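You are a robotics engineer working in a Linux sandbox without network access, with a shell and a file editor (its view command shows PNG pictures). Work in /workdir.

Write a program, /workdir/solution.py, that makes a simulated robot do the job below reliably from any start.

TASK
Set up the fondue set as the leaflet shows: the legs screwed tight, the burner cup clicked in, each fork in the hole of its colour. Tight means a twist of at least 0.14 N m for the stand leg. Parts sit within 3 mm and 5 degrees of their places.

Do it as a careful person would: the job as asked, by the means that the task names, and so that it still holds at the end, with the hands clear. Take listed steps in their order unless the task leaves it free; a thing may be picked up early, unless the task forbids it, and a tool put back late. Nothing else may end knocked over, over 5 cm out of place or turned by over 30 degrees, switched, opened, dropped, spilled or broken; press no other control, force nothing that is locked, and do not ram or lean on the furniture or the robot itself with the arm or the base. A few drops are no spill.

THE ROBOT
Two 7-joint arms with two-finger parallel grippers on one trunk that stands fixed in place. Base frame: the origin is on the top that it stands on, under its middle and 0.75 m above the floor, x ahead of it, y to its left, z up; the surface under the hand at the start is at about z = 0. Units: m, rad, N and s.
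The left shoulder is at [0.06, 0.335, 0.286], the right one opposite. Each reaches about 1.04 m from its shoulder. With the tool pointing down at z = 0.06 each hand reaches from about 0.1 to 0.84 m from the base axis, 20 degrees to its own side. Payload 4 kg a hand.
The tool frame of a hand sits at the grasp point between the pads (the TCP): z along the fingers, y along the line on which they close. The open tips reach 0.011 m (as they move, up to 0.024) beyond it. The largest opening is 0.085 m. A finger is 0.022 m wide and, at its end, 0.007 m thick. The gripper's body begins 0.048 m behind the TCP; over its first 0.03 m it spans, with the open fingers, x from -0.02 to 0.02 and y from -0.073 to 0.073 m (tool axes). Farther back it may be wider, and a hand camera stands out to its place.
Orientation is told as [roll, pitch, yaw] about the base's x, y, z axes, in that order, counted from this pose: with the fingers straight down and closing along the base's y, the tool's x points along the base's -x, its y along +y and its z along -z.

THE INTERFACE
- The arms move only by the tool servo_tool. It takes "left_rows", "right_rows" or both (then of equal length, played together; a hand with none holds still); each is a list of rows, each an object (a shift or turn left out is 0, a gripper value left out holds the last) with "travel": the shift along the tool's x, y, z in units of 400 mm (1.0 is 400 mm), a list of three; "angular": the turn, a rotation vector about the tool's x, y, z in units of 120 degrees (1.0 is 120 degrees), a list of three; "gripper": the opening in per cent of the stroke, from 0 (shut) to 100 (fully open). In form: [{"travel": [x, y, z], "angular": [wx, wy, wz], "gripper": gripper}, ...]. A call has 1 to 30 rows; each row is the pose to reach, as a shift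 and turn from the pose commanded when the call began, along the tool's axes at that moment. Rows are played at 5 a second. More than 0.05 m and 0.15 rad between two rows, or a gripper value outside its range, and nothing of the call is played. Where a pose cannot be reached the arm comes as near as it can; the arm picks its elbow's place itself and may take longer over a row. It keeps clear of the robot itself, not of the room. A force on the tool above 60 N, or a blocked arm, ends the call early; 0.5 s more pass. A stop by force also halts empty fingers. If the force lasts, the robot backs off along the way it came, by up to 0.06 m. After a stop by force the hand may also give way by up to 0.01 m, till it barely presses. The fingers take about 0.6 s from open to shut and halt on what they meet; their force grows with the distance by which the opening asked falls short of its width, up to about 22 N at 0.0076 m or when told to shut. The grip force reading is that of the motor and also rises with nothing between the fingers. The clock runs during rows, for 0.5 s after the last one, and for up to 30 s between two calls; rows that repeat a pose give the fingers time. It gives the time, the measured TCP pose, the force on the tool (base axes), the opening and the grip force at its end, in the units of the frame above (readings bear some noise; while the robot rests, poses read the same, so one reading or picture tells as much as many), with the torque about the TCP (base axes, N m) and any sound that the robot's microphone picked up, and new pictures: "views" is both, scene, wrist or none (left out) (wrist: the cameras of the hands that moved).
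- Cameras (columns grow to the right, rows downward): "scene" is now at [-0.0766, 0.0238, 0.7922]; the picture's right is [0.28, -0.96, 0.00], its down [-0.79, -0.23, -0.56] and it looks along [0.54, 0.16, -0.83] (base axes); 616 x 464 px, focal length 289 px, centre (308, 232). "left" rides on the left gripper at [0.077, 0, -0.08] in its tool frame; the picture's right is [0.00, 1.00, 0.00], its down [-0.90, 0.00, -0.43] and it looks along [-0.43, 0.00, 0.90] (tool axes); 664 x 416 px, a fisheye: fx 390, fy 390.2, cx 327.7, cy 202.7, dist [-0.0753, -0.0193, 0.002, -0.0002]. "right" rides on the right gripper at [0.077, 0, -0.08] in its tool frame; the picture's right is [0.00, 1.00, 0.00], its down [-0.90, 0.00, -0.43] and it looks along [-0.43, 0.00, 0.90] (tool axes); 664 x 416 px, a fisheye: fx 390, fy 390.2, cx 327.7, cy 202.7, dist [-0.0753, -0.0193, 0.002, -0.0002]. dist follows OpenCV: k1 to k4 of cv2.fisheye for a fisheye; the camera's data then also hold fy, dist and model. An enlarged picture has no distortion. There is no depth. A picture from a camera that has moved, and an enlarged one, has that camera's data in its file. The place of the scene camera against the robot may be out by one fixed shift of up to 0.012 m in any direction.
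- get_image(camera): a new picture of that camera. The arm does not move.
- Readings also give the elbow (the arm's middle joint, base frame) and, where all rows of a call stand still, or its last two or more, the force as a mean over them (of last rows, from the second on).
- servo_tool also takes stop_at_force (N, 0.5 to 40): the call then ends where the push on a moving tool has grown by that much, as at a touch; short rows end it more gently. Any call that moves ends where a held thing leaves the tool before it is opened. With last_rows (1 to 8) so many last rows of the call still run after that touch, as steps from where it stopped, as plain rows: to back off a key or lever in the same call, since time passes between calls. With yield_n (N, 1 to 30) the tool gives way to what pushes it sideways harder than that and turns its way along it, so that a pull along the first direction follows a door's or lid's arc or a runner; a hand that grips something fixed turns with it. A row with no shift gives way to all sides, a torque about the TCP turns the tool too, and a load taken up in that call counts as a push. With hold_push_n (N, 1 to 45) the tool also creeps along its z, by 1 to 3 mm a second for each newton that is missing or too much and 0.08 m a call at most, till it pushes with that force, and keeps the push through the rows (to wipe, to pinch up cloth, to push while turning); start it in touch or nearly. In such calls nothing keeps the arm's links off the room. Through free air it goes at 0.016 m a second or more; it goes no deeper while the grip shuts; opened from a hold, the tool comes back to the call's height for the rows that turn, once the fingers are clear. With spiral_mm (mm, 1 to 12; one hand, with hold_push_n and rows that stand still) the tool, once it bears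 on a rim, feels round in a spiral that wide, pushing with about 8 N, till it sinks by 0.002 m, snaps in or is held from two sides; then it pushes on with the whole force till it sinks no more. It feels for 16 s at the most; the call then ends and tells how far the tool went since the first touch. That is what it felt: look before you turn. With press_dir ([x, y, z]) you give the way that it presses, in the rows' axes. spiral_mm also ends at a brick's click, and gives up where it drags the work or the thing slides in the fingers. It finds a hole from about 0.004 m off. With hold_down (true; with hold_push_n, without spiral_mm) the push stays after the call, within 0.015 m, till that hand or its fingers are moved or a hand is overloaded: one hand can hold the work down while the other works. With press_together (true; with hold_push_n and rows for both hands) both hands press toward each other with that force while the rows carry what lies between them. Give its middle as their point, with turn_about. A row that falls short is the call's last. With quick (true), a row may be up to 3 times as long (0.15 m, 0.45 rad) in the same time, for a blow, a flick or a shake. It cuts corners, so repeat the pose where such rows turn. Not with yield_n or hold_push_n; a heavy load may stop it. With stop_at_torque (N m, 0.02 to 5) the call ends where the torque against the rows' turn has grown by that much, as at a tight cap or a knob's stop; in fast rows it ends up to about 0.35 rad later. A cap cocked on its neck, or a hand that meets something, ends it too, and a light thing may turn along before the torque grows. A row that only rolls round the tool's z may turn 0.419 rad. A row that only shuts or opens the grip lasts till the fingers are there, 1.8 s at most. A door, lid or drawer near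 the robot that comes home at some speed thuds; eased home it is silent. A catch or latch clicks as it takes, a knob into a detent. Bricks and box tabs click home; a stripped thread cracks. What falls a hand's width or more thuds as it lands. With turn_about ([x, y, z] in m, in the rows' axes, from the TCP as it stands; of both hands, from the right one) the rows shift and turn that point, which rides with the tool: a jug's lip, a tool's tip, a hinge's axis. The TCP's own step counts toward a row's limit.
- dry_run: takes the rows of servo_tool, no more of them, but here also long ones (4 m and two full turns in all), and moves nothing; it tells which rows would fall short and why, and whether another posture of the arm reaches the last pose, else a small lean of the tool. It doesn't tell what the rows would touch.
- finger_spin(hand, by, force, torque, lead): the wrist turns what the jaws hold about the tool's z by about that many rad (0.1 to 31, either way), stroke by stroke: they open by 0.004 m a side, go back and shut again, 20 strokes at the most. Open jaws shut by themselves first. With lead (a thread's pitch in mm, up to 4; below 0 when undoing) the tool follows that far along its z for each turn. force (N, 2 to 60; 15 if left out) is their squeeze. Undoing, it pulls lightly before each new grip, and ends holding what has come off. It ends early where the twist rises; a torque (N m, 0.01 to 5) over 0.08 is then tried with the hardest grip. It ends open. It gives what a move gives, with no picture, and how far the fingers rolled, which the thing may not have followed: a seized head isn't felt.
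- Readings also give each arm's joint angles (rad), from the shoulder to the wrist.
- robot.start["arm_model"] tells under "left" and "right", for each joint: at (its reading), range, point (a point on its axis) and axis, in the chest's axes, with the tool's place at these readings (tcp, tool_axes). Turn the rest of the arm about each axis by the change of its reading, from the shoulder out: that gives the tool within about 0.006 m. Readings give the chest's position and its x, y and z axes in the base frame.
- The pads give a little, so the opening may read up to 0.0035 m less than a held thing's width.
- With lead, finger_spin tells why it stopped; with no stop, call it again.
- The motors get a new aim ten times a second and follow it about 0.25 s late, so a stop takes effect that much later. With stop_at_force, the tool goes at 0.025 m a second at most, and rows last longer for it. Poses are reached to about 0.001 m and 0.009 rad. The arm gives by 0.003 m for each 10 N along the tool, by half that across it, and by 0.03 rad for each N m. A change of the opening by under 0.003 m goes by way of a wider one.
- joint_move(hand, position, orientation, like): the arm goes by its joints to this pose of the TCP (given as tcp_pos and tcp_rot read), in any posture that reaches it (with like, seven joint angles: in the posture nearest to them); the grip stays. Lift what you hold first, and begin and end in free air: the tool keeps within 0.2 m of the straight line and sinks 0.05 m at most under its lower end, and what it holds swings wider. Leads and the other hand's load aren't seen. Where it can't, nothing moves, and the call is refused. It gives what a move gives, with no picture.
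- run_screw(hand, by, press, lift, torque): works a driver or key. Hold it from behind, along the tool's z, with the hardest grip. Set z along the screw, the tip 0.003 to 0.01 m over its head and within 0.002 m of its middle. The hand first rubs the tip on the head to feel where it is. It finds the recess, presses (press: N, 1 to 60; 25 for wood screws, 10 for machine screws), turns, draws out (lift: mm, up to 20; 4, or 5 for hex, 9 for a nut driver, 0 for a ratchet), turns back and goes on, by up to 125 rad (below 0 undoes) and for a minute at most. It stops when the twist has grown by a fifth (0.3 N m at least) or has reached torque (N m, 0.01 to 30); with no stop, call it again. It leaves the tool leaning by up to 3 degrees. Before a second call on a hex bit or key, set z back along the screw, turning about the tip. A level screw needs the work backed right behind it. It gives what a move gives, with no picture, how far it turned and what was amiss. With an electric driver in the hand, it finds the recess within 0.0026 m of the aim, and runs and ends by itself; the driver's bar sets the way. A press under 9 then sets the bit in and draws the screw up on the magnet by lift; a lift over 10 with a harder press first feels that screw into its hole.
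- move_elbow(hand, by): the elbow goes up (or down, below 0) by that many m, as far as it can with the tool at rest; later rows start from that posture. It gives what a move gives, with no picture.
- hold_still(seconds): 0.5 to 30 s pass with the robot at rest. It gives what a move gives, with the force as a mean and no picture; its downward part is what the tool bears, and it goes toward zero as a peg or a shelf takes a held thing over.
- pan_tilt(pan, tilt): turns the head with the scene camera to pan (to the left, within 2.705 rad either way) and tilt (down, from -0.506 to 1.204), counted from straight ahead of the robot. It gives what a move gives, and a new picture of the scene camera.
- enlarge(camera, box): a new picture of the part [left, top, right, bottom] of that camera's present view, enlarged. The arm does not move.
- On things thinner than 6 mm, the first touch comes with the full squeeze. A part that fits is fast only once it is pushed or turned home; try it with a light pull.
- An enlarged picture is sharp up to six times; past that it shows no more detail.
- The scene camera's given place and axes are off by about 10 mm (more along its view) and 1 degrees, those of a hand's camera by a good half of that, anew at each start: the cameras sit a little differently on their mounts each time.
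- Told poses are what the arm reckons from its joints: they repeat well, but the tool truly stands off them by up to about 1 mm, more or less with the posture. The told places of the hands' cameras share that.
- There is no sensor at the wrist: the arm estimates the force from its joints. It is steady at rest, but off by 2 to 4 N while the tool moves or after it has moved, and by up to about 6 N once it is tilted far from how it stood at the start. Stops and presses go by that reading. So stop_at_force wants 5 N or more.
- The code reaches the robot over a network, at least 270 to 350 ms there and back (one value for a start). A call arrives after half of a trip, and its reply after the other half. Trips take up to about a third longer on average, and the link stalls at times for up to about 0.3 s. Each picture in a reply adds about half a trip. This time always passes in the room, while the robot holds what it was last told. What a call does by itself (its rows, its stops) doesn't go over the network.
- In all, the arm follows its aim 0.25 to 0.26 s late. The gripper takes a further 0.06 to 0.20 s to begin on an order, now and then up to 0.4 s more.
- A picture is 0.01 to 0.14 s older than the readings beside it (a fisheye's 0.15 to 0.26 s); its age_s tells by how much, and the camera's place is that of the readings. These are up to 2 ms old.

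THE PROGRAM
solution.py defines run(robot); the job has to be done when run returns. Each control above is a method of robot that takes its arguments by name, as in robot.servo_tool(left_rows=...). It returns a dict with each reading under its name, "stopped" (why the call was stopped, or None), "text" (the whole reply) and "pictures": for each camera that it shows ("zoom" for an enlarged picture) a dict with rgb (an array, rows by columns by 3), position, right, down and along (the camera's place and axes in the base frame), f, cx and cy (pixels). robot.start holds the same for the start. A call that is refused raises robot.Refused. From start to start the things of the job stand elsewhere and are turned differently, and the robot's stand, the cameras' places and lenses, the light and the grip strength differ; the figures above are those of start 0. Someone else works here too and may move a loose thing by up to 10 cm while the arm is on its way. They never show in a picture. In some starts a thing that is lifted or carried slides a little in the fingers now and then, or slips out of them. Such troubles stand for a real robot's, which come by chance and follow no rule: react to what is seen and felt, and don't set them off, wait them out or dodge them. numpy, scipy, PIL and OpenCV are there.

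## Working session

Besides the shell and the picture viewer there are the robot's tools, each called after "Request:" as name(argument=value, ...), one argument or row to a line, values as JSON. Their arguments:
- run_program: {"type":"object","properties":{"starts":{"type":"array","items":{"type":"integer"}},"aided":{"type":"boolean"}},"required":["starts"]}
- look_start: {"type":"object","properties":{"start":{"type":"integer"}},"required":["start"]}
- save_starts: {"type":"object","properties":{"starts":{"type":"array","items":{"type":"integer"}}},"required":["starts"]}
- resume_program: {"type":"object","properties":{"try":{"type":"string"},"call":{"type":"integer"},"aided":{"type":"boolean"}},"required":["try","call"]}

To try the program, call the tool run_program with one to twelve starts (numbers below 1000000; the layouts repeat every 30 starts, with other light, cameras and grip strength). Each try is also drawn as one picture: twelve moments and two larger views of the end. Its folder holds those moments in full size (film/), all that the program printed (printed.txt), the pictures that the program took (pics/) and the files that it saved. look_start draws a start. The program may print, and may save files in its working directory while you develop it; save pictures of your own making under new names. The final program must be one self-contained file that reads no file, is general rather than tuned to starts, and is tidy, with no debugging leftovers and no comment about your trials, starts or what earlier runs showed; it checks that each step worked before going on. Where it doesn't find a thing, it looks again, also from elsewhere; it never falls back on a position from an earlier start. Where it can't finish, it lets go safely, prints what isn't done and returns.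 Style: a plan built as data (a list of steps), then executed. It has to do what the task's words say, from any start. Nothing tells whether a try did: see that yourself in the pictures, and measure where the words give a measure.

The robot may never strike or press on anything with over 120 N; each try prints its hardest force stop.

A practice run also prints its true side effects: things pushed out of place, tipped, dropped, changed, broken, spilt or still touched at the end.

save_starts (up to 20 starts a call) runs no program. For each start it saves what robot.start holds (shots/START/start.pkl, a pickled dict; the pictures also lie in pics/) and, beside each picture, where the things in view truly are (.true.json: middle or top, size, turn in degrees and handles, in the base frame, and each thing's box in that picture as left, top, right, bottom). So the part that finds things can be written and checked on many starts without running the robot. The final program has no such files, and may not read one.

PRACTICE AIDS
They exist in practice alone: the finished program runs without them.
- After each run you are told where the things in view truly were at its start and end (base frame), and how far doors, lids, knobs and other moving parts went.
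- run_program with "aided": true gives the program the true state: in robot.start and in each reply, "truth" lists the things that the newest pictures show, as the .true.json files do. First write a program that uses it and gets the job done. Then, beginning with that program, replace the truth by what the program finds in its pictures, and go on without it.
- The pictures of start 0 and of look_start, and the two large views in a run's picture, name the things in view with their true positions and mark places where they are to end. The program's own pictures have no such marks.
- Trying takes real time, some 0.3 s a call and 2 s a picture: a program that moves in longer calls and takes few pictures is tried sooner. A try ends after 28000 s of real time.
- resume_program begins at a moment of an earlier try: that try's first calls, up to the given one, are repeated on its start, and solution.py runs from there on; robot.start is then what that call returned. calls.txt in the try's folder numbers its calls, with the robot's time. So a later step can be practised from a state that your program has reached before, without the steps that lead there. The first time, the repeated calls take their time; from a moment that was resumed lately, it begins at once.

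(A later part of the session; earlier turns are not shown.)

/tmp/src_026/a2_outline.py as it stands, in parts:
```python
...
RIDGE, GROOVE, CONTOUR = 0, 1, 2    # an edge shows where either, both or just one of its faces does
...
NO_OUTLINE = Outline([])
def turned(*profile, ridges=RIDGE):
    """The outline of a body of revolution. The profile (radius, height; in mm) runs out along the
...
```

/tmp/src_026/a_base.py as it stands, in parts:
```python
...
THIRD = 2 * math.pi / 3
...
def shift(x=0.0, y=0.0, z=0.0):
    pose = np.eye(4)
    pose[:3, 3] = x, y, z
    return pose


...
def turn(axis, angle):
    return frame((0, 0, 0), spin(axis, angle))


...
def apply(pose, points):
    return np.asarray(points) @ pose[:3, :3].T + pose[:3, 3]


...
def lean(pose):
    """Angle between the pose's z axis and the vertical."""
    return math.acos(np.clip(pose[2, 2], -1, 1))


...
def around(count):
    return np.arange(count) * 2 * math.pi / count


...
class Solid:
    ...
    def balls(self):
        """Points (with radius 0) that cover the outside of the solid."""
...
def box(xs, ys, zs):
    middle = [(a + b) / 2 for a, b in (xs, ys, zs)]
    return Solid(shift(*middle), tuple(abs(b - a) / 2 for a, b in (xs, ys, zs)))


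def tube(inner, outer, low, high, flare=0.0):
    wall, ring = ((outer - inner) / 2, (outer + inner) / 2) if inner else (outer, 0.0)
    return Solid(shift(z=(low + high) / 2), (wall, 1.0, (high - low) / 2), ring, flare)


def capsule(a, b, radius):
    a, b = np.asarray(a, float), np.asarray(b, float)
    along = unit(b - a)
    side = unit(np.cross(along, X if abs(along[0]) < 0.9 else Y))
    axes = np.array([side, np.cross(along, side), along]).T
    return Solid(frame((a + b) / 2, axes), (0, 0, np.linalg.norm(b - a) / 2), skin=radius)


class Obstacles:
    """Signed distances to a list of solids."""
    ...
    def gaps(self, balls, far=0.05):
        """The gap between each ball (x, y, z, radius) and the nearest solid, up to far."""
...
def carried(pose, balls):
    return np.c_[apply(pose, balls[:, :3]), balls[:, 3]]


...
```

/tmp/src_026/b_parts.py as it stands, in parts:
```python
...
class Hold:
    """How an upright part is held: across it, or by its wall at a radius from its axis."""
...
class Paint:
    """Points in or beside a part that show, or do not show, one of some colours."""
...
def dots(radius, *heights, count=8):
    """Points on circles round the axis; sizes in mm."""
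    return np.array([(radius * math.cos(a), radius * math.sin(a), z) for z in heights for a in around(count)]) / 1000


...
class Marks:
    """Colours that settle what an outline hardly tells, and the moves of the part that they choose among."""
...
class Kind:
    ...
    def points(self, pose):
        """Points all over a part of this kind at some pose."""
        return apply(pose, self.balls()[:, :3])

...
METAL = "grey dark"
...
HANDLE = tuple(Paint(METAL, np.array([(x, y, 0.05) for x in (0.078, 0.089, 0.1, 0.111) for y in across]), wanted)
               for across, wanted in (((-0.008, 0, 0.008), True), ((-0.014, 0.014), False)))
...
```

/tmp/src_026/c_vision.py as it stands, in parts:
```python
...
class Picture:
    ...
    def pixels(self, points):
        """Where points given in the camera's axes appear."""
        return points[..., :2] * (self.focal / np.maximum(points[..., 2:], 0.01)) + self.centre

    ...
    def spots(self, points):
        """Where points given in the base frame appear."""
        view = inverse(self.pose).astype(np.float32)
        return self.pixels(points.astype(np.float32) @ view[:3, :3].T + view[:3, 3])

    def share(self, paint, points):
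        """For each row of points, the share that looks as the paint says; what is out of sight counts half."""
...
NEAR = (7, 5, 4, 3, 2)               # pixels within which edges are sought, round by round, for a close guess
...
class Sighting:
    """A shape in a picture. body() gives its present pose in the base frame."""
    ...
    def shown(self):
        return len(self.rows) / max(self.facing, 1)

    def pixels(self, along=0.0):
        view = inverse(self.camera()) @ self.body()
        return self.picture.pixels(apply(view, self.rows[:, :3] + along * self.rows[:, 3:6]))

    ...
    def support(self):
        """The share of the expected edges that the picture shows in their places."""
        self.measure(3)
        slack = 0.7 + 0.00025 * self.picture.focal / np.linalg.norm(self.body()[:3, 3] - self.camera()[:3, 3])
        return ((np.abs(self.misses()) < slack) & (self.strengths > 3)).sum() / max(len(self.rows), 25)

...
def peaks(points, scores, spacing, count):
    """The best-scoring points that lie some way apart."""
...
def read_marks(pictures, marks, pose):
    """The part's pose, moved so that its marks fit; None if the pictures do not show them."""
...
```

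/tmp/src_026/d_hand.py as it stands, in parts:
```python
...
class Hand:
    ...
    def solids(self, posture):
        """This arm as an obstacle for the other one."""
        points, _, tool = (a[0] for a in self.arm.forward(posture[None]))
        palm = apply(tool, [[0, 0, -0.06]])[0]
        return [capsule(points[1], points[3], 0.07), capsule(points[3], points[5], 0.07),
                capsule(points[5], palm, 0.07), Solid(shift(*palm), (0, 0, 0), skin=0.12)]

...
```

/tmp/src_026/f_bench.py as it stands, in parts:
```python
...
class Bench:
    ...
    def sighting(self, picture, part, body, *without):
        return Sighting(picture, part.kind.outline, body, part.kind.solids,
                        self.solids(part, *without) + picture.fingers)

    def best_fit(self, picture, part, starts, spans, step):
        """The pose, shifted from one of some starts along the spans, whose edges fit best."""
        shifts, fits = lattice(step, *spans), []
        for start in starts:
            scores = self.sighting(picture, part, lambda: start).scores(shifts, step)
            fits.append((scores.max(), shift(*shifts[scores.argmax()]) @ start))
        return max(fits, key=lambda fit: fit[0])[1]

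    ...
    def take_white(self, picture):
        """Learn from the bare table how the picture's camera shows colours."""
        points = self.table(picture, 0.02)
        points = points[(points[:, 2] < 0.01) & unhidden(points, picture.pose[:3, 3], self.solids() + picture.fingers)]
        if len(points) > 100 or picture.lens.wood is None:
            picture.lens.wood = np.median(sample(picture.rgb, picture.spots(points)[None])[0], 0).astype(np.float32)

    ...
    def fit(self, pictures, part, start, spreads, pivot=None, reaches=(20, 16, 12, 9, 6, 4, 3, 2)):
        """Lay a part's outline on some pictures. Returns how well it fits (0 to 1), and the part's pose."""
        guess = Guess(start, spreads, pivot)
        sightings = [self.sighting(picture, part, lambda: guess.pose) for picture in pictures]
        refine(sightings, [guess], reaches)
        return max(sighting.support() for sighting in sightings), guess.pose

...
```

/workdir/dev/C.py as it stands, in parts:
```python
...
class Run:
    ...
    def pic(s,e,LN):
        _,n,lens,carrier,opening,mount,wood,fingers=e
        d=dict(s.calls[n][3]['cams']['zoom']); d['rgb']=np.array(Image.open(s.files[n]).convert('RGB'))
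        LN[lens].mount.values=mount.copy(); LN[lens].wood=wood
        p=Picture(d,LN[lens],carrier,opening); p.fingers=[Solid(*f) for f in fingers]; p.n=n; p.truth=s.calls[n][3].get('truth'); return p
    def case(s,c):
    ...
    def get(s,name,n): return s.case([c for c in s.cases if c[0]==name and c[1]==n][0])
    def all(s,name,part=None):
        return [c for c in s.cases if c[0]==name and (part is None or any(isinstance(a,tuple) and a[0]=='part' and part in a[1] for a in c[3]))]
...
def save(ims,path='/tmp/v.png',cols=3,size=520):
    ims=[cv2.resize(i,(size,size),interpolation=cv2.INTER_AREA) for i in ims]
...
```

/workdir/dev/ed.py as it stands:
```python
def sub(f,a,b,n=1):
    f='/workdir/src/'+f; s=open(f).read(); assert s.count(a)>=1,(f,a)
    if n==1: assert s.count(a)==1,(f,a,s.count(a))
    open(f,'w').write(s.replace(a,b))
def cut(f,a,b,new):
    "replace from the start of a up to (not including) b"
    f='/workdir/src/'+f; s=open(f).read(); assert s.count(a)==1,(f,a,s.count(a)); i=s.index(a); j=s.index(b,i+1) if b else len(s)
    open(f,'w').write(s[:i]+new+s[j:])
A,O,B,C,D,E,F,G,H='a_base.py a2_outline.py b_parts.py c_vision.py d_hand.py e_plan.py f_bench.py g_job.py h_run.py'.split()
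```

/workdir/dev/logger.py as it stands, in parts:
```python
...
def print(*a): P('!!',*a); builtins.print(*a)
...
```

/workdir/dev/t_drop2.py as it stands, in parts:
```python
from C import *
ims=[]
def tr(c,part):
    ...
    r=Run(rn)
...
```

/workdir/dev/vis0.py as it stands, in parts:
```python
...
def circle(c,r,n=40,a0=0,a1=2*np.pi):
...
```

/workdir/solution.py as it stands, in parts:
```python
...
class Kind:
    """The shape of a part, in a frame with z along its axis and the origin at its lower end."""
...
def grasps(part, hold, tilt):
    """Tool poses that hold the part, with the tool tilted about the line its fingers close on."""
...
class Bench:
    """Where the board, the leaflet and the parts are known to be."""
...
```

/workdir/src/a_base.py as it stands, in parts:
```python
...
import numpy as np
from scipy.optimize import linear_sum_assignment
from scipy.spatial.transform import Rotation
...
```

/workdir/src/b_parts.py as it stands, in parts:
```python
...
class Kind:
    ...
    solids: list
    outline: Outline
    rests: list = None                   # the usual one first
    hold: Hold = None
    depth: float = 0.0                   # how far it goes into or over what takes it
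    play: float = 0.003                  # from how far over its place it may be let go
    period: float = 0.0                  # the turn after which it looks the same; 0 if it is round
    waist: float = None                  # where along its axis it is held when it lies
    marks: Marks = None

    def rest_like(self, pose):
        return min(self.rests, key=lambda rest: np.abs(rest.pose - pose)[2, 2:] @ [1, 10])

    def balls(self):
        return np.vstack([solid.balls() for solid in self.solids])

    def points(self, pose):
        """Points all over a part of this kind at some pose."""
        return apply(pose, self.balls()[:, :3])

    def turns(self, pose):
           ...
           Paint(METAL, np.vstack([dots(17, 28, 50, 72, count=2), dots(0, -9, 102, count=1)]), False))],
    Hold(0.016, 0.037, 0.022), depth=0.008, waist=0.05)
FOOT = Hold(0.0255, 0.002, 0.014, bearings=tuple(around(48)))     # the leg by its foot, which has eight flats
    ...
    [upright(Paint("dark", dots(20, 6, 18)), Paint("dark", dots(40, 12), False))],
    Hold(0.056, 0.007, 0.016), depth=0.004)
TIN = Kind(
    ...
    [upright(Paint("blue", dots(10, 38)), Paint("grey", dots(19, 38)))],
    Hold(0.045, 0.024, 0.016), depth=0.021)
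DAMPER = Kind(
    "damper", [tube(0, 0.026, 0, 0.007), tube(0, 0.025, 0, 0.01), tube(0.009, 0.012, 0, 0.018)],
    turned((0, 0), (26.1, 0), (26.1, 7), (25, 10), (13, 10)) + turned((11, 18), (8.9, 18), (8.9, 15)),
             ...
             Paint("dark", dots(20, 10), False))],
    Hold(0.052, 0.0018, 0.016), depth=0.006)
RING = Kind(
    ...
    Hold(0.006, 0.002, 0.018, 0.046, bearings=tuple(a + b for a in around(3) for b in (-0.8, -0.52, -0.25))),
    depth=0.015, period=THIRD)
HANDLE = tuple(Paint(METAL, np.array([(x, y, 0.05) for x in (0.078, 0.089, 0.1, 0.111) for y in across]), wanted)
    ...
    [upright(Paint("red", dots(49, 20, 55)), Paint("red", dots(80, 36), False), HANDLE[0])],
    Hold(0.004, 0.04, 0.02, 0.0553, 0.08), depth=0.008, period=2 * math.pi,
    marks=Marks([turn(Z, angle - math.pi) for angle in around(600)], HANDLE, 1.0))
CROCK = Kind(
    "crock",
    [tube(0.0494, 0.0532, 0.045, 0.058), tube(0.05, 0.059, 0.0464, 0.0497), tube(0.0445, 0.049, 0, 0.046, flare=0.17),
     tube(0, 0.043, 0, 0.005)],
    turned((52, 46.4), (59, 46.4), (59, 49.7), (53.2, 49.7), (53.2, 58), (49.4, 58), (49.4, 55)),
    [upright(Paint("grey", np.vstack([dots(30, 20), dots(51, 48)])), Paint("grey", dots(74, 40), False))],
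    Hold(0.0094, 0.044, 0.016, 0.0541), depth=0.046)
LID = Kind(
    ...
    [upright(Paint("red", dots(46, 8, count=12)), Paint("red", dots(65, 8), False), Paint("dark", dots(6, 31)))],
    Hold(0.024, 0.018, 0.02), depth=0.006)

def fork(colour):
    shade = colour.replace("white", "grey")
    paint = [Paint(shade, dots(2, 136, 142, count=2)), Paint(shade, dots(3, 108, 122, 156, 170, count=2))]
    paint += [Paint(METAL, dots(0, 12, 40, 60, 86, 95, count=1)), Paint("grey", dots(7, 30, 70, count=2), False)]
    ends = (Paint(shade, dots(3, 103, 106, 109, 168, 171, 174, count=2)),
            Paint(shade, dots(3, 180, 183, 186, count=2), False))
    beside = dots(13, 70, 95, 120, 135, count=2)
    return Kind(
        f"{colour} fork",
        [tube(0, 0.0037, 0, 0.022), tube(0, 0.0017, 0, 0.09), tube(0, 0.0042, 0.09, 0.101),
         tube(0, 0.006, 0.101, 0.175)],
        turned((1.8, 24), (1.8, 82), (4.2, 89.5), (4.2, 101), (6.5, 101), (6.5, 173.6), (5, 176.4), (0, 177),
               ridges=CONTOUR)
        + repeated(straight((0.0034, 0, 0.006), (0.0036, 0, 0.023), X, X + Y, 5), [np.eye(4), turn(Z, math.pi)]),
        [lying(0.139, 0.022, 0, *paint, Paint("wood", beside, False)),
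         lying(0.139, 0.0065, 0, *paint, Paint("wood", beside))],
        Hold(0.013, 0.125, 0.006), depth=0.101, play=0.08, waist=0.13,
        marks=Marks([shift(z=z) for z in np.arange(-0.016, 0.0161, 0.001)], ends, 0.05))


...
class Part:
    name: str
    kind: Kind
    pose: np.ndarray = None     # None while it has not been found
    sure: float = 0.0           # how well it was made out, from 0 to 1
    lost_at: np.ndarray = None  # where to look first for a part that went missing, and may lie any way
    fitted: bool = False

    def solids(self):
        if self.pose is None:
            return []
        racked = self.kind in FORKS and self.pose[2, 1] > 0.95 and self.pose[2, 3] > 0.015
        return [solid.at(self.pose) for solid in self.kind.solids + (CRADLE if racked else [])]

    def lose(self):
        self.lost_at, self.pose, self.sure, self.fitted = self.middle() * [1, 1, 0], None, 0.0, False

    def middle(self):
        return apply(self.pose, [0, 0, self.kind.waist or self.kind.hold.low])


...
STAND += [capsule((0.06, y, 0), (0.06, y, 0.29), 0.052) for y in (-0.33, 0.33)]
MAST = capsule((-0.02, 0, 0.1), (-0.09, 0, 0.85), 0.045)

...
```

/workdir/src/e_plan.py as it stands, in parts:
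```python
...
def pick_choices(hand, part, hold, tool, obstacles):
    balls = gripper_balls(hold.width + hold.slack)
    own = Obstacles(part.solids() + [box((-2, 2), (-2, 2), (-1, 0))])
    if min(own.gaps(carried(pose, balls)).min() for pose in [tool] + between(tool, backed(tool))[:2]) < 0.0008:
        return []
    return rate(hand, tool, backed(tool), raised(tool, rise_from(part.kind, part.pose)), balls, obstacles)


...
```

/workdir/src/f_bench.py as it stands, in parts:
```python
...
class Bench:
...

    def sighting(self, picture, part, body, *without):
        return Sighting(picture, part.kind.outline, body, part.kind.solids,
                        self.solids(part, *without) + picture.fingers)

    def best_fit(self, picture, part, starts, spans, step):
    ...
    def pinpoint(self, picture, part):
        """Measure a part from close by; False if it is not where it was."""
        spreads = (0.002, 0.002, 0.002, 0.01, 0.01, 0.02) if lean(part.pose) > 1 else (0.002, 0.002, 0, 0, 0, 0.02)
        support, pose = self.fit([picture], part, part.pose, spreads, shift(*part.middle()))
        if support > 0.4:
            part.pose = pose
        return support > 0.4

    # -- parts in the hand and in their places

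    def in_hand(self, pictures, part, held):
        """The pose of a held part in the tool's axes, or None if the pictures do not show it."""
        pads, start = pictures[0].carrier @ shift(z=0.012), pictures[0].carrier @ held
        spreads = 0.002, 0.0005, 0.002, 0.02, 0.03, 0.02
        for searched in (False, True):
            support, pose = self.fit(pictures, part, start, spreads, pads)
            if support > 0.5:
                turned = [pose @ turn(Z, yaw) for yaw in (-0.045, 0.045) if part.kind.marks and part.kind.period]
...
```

```bash
cd /workdir/dev; sed -i 's/^from C import \*/from C import *\nfrom C import _TN/' t_drop2.py; python3 t_drop2.py 027_start1 027_start9 | cut -c1-260
```

```text
027_start1 60 lid {'name': 'fondue lid', 'centre': [0.275, 0.089, 0.04], 'size': [0.108, 0.108, 0.037], 'yaw': 107.0, 'tilt': 5, 'foot_top_z': [0.016, 0.064]}
027_start1 94 crock {'name': 'dip crock', 'centre': [0.339, 0.301, 0.04], 'size': [0.118, 0.118, 0.058], 'yaw': -144.0, 'tilt': 18, 'foot_top_z': [-0.006, 0.086]}
027_start1 129 pot {'name': 'fondue pot', 'centre': [0.453, 0.189, 0.049], 'size': [0.18, 0.116, 0.061], 'yaw': -171.0, 'tilt': 0, 'foot_top_z': [0.018, 0.079]}
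027_start1 224 damper {'name': 'burner damper', 'centre': [0.364, -0.05, 0.026], 'size': [0.052, 0.052, 0.018], 'yaw': -172.0, 'tilt': 152, 'foot_top_z': [0.003, 0.048]}
027_start1 258 fuel tin {'name': 'fuel tin', 'centre': [0.406, 0.139, 0.04], 'size': [0.045, 0.045, 0.038], 'yaw': -109.0, 'tilt': 171, 'foot_top_z': [0.017, 0.063]}
027_start1 530 first leg {'name': 'stand leg', 'centre': [0.272, 0.19, 0.047], 'size': [0.026, 0.026, 0.093], 'yaw': 49.0, 'tilt': 0, 'foot_top_z': [0.0, 0.093]}
027_start1 556 red fork {'name': 'red fondue fork', 'centre': [0.156, -0.068, 0.006], 'size': [0.013, 0.013, 0.177], 'yaw': 142.0, 'tilt': 90, 'foot_top_z': [-0.003, 0.015]}
027_start1 588 blue fork {'name': 'blue fondue fork', 'centre': [0.353, -0.014, 0.134], 'size': [0.013, 0.013, 0.177], 'yaw': 97.0, 'tilt': 90, 'foot_top_z': [0.128, 0.141]}
027_start1 616 yellow fork {'name': 'yellow fondue fork', 'centre': [0.422, 0.097, 0.024], 'size': [0.013, 0.013, 0.177], 'yaw': -91.0, 'tilt': 90, 'foot_top_z': [0.015, 0.033]}
027_start9 56 lid {'name': 'fondue lid', 'centre': [0.437, -0.179, 0.024], 'size': [0.108, 0.108, 0.037], 'yaw': -35.0, 'tilt': 174, 'foot_top_z': [-0.002, 0.051]}
027_start9 122 pot {'name': 'fondue pot', 'centre': [0.476, 0.218, 0.031], 'size': [0.18, 0.116, 0.061], 'yaw': 62.0, 'tilt': 7, 'foot_top_z': [-0.011, 0.073]}
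027_start9 158 pot ring {'name': 'pot ring', 'centre': [0.341, 0.095, 0.026], 'size': [0.151, 0.134, 0.016], 'yaw': -179.0, 'tilt': 0, 'foot_top_z': [0.018, 0.034]}
027_start9 214 fuel tin {'name': 'fuel tin', 'centre': [0.222, -0.521, 0.023], 'size': [0.045, 0.045, 0.038], 'yaw': 81.0, 'tilt': 90, 'foot_top_z': [-0.008, 0.054]}
027_start9 254 burner cup {'name': 'burner cup', 'centre': [0.328, 0.072, 0.046], 'size': [0.056, 0.056, 0.024], 'yaw': -44.0, 'tilt': 0, 'foot_top_z': [0.034, 0.058]}
027_start9 288 first leg {'name': 'stand leg', 'centre': [0.126, 0.119, 0.01], 'size': [0.026, 0.026, 0.093], 'yaw': 71.0, 'tilt': 93, 'foot_top_z': [-0.01, 0.03]}
```

View /tmp/v.png

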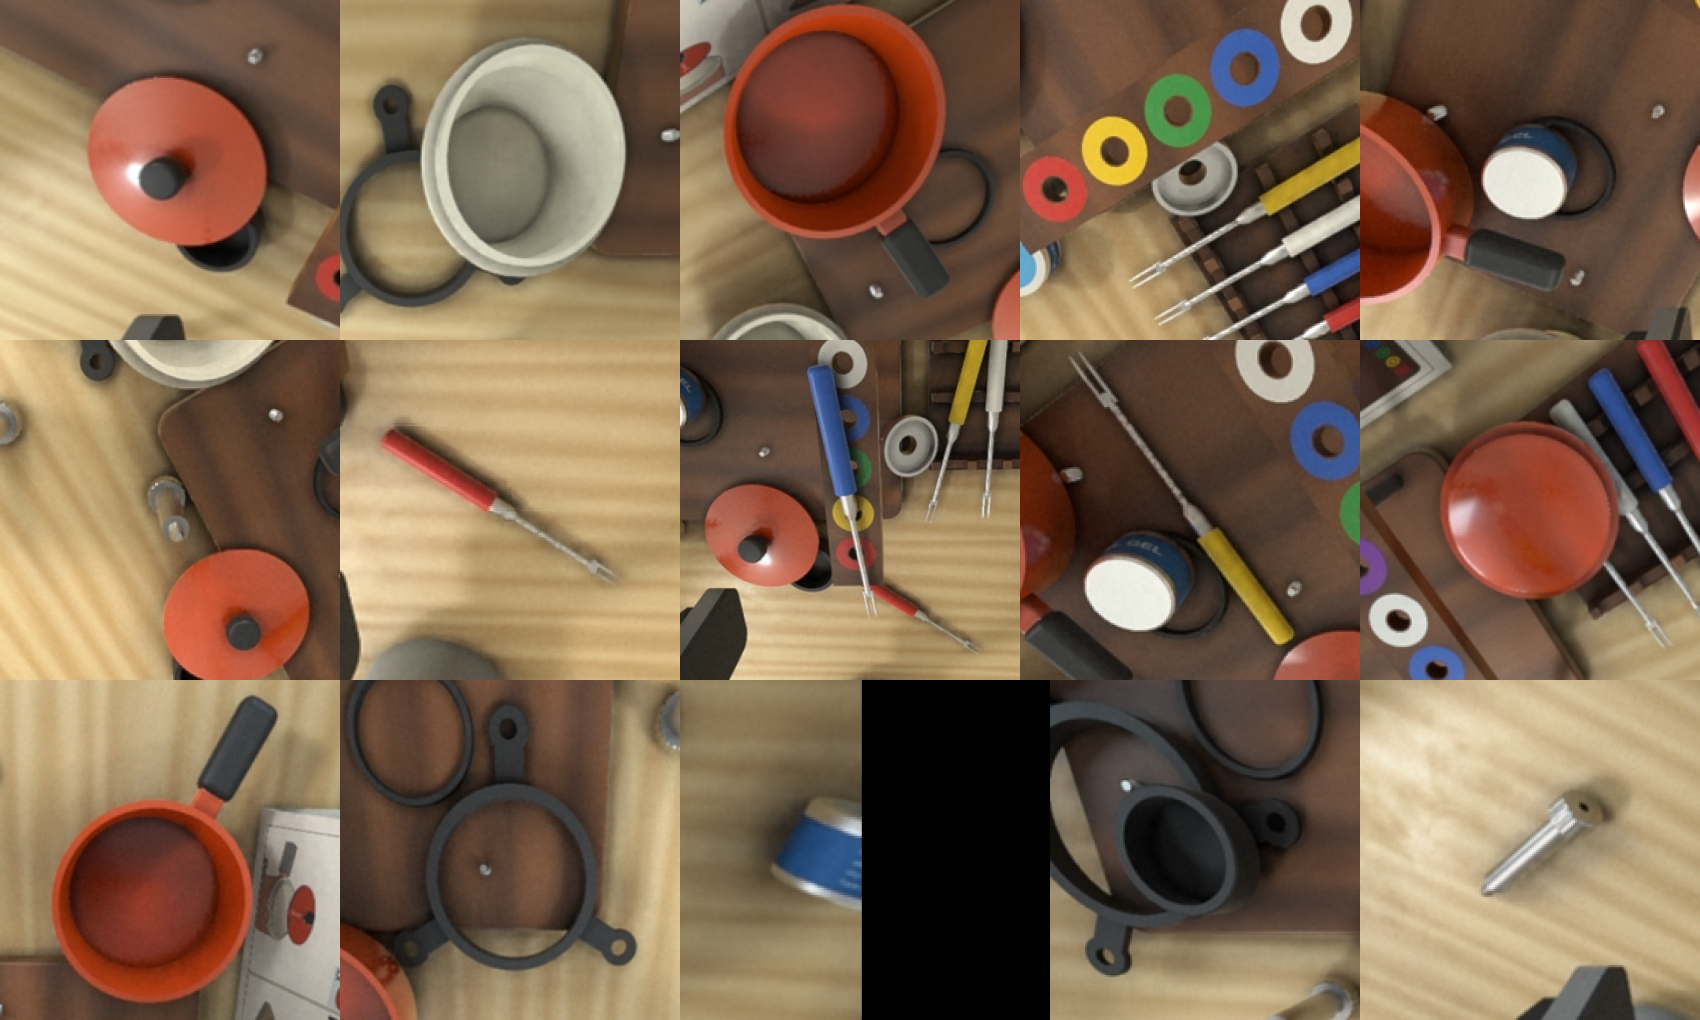

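```bash
cd /workdir; grep -h "fork MOVED" runs/0[12]*/out.txt | cut -c1-200 | head; cd dev; cat V.py | head -20; python3 - <<'E'
from ed import *
# parts: core colours, undersides
sub(B,'''    marks: Marks = None

''','''    marks: Marks = None
    core: Paint = None                   # points that show its colour from every side
    underside: Outline = NO_OUTLINE      # edges that show only once it has fallen over

''')
sub(B,'''    Hold(0.016, 0.037, 0.022), depth=0.008, waist=0.05)''','''    Hold(0.016, 0.037, 0.022), depth=0.008, waist=0.05, core=Paint(METAL, dots(3, *range(6, 80, 12), count=2)))''')
sub(B,'''    Hold(0.056, 0.007, 0.016), depth=0.004)''','''    Hold(0.056, 0.007, 0.016), depth=0.004, waist=0.012, core=Paint("dark", dots(23, 4, 20)))''')
sub(B,'''    Hold(0.045, 0.024, 0.016), depth=0.021)''','''    Hold(0.045, 0.024, 0.016), depth=0.021, waist=0.019, core=Paint("blue grey", dots(18, 7, 31)))''')
sub(B,'''    "damper", [tube(0, 0.026, 0, 0.007), tube(0, 0.025, 0, 0.01), tube(0.009, 0.012, 0, 0.018)],''','''    "damper", [tube(0.023, 0.026, 0, 0.007), tube(0.009, 0.025, 0.007, 0.01), tube(0.009, 0.012, 0.007, 0.018)],''')
sub(B,'''    Hold(0.052, 0.0018, 0.016), depth=0.006)''','''    Hold(0.052, 0.0018, 0.016), depth=0.006, waist=0.004, core=Paint(METAL, dots(21, 7, count=16)),
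    underside=turned((9, 10), (9, 7), (12, 7)) + turned((23.2, 7), (23.2, 0), (26.1, 0)))''')
sub(B,'''    depth=0.015, period=THIRD)''','''    depth=0.015, period=THIRD, waist=0.008, core=Paint("dark", dots(46, 8, count=18)))''')
sub(B,'''    Hold(0.004, 0.04, 0.02, 0.0553, 0.08), depth=0.008, period=2 * math.pi,
    marks=Marks([turn(Z, angle - math.pi) for angle in around(600)], HANDLE, 1.0))''','''    Hold(0.004, 0.04, 0.02, 0.0553, 0.08), depth=0.008, period=2 * math.pi, waist=0.048,
    marks=Marks([turn(Z, angle - math.pi) for angle in around(600)], HANDLE, 1.0), core=Paint("red", dots(51, 16, 56)),
    underside=turned((0, 0), (39.3, 0), (42.5, 3), (42.5, 9), ridges=CONTOUR))''')
sub(B,'''tube(0.0445, 0.049, 0, 0.046, flare=0.17),
     tube(0, 0.043, 0, 0.005)],''','''tube(0.0443, 0.0483, 0, 0.046, flare=0.22),
     tube(0, 0.041, 0, 0.005)],''')
sub(B,'''    Hold(0.0094, 0.044, 0.016, 0.0541), depth=0.046)''','''    Hold(0.0094, 0.044, 0.016, 0.0541), depth=0.046, waist=0.052,
    core=Paint("grey", np.vstack([dots(38, 6), dots(51, 50)])),
    underside=turned((0, 0), (39.2, 0), (43.6, 3.8), (53, 41), ridges=CONTOUR))''')
sub(B,'''    Hold(0.024, 0.018, 0.02), depth=0.006)''','''    Hold(0.024, 0.018, 0.02), depth=0.006, waist=0.028, core=Paint("red", dots(47, 7, count=16)),
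    underside=turned((0, 0), (46.5, 0), (48.5, 2), (48.5, 6), ridges=CONTOUR))''')
sub(B,'''ends, 0.05))''','''ends, 0.05),
        core=Paint(shade, dots(2, *range(106, 173, 11), count=2)))''')
sub(B,'''    fitted: bool = False

''','''    fitted: bool = False
    fallen: bool = False        # whether it may rest any way and on anything

''')
sub(B,"lost_at: np.ndarray = None  # where to look first for a part that went missing, and may lie any way","lost_at: np.ndarray = None  # where to look first for a part that went missing")
sub(F,'''        return Sighting(picture, part.kind.outline, body, part.kind.solids,
                        self.solids(part, *without) + picture.fingers)
''','''        outline = part.kind.outline + part.kind.underside if part.fallen else part.kind.outline
        return Sighting(picture, outline, body, part.kind.solids, self.solids(part) + picture.fingers)
''')
sub(F,"def sighting(self, picture, part, body, *without):","def sighting(self, picture, part, body):")
sub(F,'''    # -- parts in the hand and in their places
''','''    # -- parts that have fallen

    def tumbles(self, pictures, part, near, step=0.004):
        """Poses round a point at which all pictures show the part's colour, each with shifts that do as well."""
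        core, counts = part.kind.core, np.array([85, 85, 57])
        grid = (np.moveaxis(np.indices(counts), 0, -1) - counts // 2 * [1, 1, 0]) * step + near
        hull = np.mean([picture.share(core, grid[..., None, :]) for picture in pictures], axis=0) ** 2
        hull[hull > 0.3] *= Obstacles(self.solids(part)).gaps(np.c_[grid[hull > 0.3], 0 * hull[hull > 0.3]]) > -0.001
        hull = np.uint8(250 / len(core.points) * hull * (1 - 0.7 * uniform_filter(hull, 25)))
        hull[..., -1] = 0
        poses = [turn(Z, k * 2.4) @ turn(X, math.acos(height)) @ shift(*-core.points.mean(0))
                 for k, height in enumerate(np.linspace(-1, 1, 260))]
        maps = []
        for pose in poses:
            offsets = np.round(apply(pose, core.points) / step).astype(int)
            maps.append(sum(np.roll(hull, -offset, (0, 1, 2)) for offset in offsets))
            maps[-1][..., :max(round(-part.kind.points(pose)[:, 2].min() / step) - 1, 0)] = 0
        grid, maps = grid.reshape(-1, 3), np.reshape(maps, (len(poses), -1))
        best = maps.max(0)
        for peak in peaks(grid, best, 0.04, 4):
            close = np.flatnonzero(np.linalg.norm(grid - grid[peak], axis=1) < 0.03)
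            for pose, scores in zip(poses, maps[:, close]):
                if scores.max() > max(0.8 * best[peak], 0.6 * best.max(), 90):
                    places = grid[close[scores > 0.8 * scores.max()]]
                    yield shift(*places.mean(0)) @ pose, places - places.mean(0)

    def weigh(self, pictures, part, start):
        """How well a part that rests near some pose fits two of the pictures at least, and its pose."""
        spreads = 0.004, 0.004, 0.004, 0.1, 0.1, 0.1
        pose = self.fit(pictures, part, start, spreads, shift(*part.kind.points(start).mean(0)), (8, 6, 5, 4, 3, 2))[1]
        if part.kind.period:
            starts = [pose @ turn(Z, angle) for angle in np.arange(0, part.kind.period, 0.05)]
            pose = self.best_fit(pictures[0], part, starts, (), 0.002)
        elif part.kind.marks and (marked := read_marks(pictures, part.kind.marks, pose)) is not None:
            pose = marked
        pose = self.fit(pictures, part, pose, spreads, shift(*part.kind.points(pose).mean(0)), NEAR)[1]
        sightings = [self.sighting(picture, part, lambda: pose) for picture in pictures]
        supports = sorted(sighting.support() * min(sighting.shown() / 0.5, 1) for sighting in sightings)
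        gap = Obstacles(self.solids(part) + [TABLE]).gaps(carried(pose, part.kind.balls())).min()
        return np.mean(supports[-2:]) - 30 * max(-gap - 0.003, 0), pose

    def locate(self, pictures, part, near):
        """Look for a part that may rest any way and on anything, in pictures from several sides of a point."""
        part.fallen, fits = True, []
        for start, shifts in self.tumbles(pictures, part, near):
            scores = sum(self.sighting(picture, part, lambda: start).scores(shifts, 0.004) for picture in pictures)
            fits.append((scores.max(), shift(*shifts[scores.argmax()]) @ start))
        starts = [pose for _, pose in sorted(fits, key=lambda fit: -fit[0])[:24]]
        starts += [] if part.pose is None else [part.pose]
        sure, pose = max([(0.0, None)] + [self.weigh(pictures, part, start) for start in starts], key=lambda fit: fit[0])
        part.sure, part.pose = (sure, pose) if sure > 0.6 else (0.0, None)
        return sure, pose

    # -- parts in the hand and in their places
''')
sub(A,"from scipy.optimize","from scipy.ndimage import uniform_filter\nfrom scipy.optimize")
sub(B,"MAST = capsule(","TABLE = box((-2, 2), (-2, 2), (-1, 0))\nMAST = capsule(")
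sub(E,"part.solids() + [box((-2, 2), (-2, 2), (-1, 0))]","part.solids() + [TABLE]")
E
cat > t_loc.py <<'E'
from t_drop2 import *
import time
def overlay(b,pic,part,pose,pt):
    px=pic.spots(np.array([pt]))[0].astype(int); half=int(.11*pic.focal/np.linalg.norm(pic.pose[:3,3]-pt)); k=340/(2*half)
    im=np.pad(pic.rgb,((999,999),(999,999),(0,0)))[px[1]+999-half:px[1]+999+half,px[0]+999-half:px[0]+999+half]; im=cv2.resize(im,(340,340),interpolation=cv2.INTER_CUBIC)
    if pose is not None:
        for p in b.sighting(pic,part,lambda:pose).pixels(): cv2.circle(im,tuple(map(int,(p-px+half+.5)*k)),1,(0,255,0),-1)
    return im
def cases(sel):
    for rn in sel:
        if rn=='026':
            for name,ns,pt,pn,tilt in [('026_start121',(414,416,420),(.324,.557,.05),'crock',70),('026_start124',(335,338,340),(.365,-.105,.041),'damper',120)]:
                r=Run(name); cs=[r.get('search',n) for n in ns]; b=cs[0][0]; pics=[c[1][0] for c in cs]; part=[p for p in b.parts if p.name==pn][0]
                yield name,ns[0],b,pics,part,part.lost_at,dict(centre=pt,tilt=tilt)
            continue
        r=Run(rn)
        for c in r.all('locate'):
            b,a,t=r.case(c); pics,part,at=a; t=tr(c,part)
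            if t and t['centre'][2]>-.1: yield rn,c[1],b,pics,part,at,t
if __name__=='__main__':
  ims=[]
  for rn,n,b,pics,part,at,t in cases(sys.argv[2:]):
    if sys.argv[1]!='all' and not any(x in part.name for x in sys.argv[1].split(',')): continue
    for p in pics: b.take_white(p)
    t0=time.process_time(); sure,pose=b.locate(pics,part,at); pt=np.array(t['centre']); bb=part.kind.balls()[:,:3]; c=(bb.max(0)+bb.min(0))/2
    print(rn,n,part.name,'sure %.2f'%sure,None if pose is None else (np.round((apply(pose,c)-pt)*1e3).tolist(),round(np.degrees(lean(pose)))),t['tilt'],'%.0fs'%(time.process_time()-t0),flush=True)
    ims.append(overlay(b,pics[0],part,pose,pt))
  save(ims,cols=6,size=300)
E
python3 t_loc.py all 026 027_start1 027_start9
```

```text
   review #402 0.00 None [red fork MOVED None] 0.67/91 0.62/85 0.67/99 0.69/84
   review #568 0.56 err [-7.6 -0.7 -0.0] lean 90.0/90 [purple fork MOVED [-7.6 -0.3  0.0]] 0.64/96
   review #635 0.69 err [ 0.1  0.1 -0.0] lean 90.0/90 [purple fork MOVED [-6.5  0.7  0.0]] 0.61/95
   review #538 0.77 err [-9.8  0.3 -0.0] lean 90.0/90 [purple fork MOVED [-10.4   0.8   0.0]] 0.95/96
   review #541 0.79 err [-0.0  0.6 -0.0] lean 90.0/90 [purple fork MOVED [9.8 0.4 0.0]] 0.93/95
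   review #501 0.77 err [-9.0 -0.6 -0.0] lean 90.0/90 [green fork MOVED [-8.9 -0.9  0.0]] 0.87/95 0.79/97 0.89/95 0.93/87
   review #560 0.92 err [ 0.2  0.4 -0.0] lean 90.0/90 [yellow fork MOVED None] 0.92/96 0.92/96 0.91/96 0.92/96
   review #293 0.81 err [ 0.7  0.2 -0.0] lean 90.0/90 [yellow fork MOVED None] [white fork MOVED [ 0.4 -8.8  0.0]] 0.85/89 0.84/89 0.94/86 0.93/86
   review #341 0.79 err [ 0.7 -0.2 -0.0] lean 90.0/90 [yellow fork MOVED None] 0.88/88 0.86/88 0.93/85 0.93/85
import sys,pickle,time,json,glob; sys.path.insert(0,'/workdir/dev')
from sheet import sheet
for f in ('a_base','a2_outline','b_parts','c_vision'): exec(open(f'/workdir/src/{f}.py').read())
np.set_printoptions(precision=2,suppress=True,linewidth=200)
def rpose(r,h): return frame(r[h+'_tcp_pos'],Rotation.from_euler('xyz',r[h+'_tcp_rot']).as_matrix())@DOWN
def lenses(start):
    class R: pass
    R.start=start; R.robot=R
    return {h:Lens(R,h,rpose(start,h) if h!='scene' else camera_pose(start['pictures']['scene']),[.005]*3+[.01]*3) for h in ('left','right','scene')}
def shot(s): return pickle.load(open(f'/workdir/shots/{s}/start.pkl','rb'))
def draw(sightings,scale=1):
    im=cv2.resize(sightings[0].picture.rgb,None,fx=scale,fy=scale,interpolation=cv2.INTER_AREA if scale<1 else cv2.INTER_CUBIC)
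    for s in sightings:
        s.measure(3); ok=(np.abs(s.misses())<1)&(s.strengths>3)
        for u,o in zip((s.pixels()+0.5)*scale-0.5,ok): cv2.circle(im,(int(u[0]*8),int(u[1]*8)),9,(0,255,0) if o else (255,0,255),-1,cv2.LINE_AA,3)
    return im
def old(run): return pickle.load(open(f'/workdir/runs/{run}/log.pkl','rb'))
def oldpic(e,LN,told=False):
    p=e['pic']; r=e['read']
    h=min(('left','right'),key=lambda h:np.linalg.norm(np.array(r[h+'_tcp_pos'])-p['position']))
026_start121 414 crock sure 0.82 ([0.0, -0.0, 0.0], 70) 70 16s
026_start124 335 damper sure 0.81 ([-0.0, -1.0, -5.0], 117) 120 13s
027_start1 60 lid sure 1.00 ([0.0, -0.0, 0.0], 5) 5 19s
027_start1 94 crock sure 0.77 ([0.0, -0.0, -0.0], 18) 18 22s
027_start1 129 pot sure 0.45 ([51.0, -23.0, 5.0], 10) 0 43s
027_start1 224 damper sure 0.93 ([-0.0, 0.0, 0.0], 152) 152 9s
027_start1 258 fuel tin sure 0.88 ([1.0, 1.0, -0.0], 165) 171 25s
027_start1 530 first leg sure 0.53 ([122.0, -9.0, 30.0], 117) 0 8s
027_start1 556 red fork sure 0.85 ([-1.0, 0.0, 2.0], 91) 90 11s
027_start1 588 blue fork sure 0.89 ([0.0, 0.0, 2.0], 92) 90 5s
027_start1 616 yellow fork sure 0.89 ([0.0, -2.0, 3.0], 91) 90 4s
027_start9 56 lid sure 0.92 ([-0.0, -0.0, -0.0], 175) 174 16s
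027_start9 122 pot sure 0.97 ([0.0, -1.0, 0.0], 7) 7 40s
027_start9 158 pot ring sure 0.89 ([16.0, 26.0, -1.0], 0) 0 10s
027_start9 214 fuel tin sure 0.89 ([-1.0, 1.0, -1.0], 92) 90 8s
027_start9 254 burner cup sure 0.87 ([-1.0, 0.0, -0.0], 1) 0 22s
027_start9 288 first leg sure 0.53 ([6.0, -4.0, 23.0], 64) 93 7s
```

```bash
cd /workdir
cp -r /tmp/src_026 /workdir/dev/src_026; diff -rq src /tmp/src_026; grep -n "waist" src/*.py | cut -c1-170
```

```text
Files src/a_base.py and /tmp/src_026/a_base.py differ
Files src/b_parts.py and /tmp/src_026/b_parts.py differ
Files src/e_plan.py and /tmp/src_026/e_plan.py differ
Files src/f_bench.py and /tmp/src_026/f_bench.py differ
src/b_parts.py:64:    waist: float = None                  # where along its axis it is held when it lies
src/b_parts.py:117:    Hold(0.016, 0.037, 0.022), depth=0.008, waist=0.05, core=Paint(METAL, dots(3, *range(6, 80, 12), count=2)))
src/b_parts.py:123:    Hold(0.056, 0.007, 0.016), depth=0.004, waist=0.012, core=Paint("dark", dots(23, 4, 20)))
src/b_parts.py:129:    Hold(0.045, 0.024, 0.016), depth=0.021, waist=0.019, core=Paint("blue grey", dots(18, 7, 31)))
src/b_parts.py:135:    Hold(0.052, 0.0018, 0.016), depth=0.006, waist=0.004, core=Paint(METAL, dots(21, 7, count=16)),
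src/b_parts.py:148:    depth=0.015, period=THIRD, waist=0.008, core=Paint("dark", dots(46, 8, count=18)))
src/b_parts.py:158:    Hold(0.004, 0.04, 0.02, 0.0553, 0.08), depth=0.008, period=2 * math.pi, waist=0.048,
src/b_parts.py:167:    Hold(0.0094, 0.044, 0.016, 0.0541), depth=0.046, waist=0.052,
src/b_parts.py:176:    Hold(0.024, 0.018, 0.02), depth=0.006, waist=0.028, core=Paint("red", dots(47, 7, count=16)),
src/b_parts.py:196:        Hold(0.013, 0.125, 0.006), depth=0.101, play=0.08, waist=0.13,
src/b_parts.py:231:        return apply(self.pose, [0, 0, self.kind.waist or self.kind.hold.low])
src/b_parts.py:253:        spot = frame(apply(pose, [0, 0, part.kind.waist]), np.array([along, np.cross(Z, along), Z]).T)
src/f_bench.py:161:        middle = shift(*apply(start, [0, 0, part.kind.waist or 0]))
```

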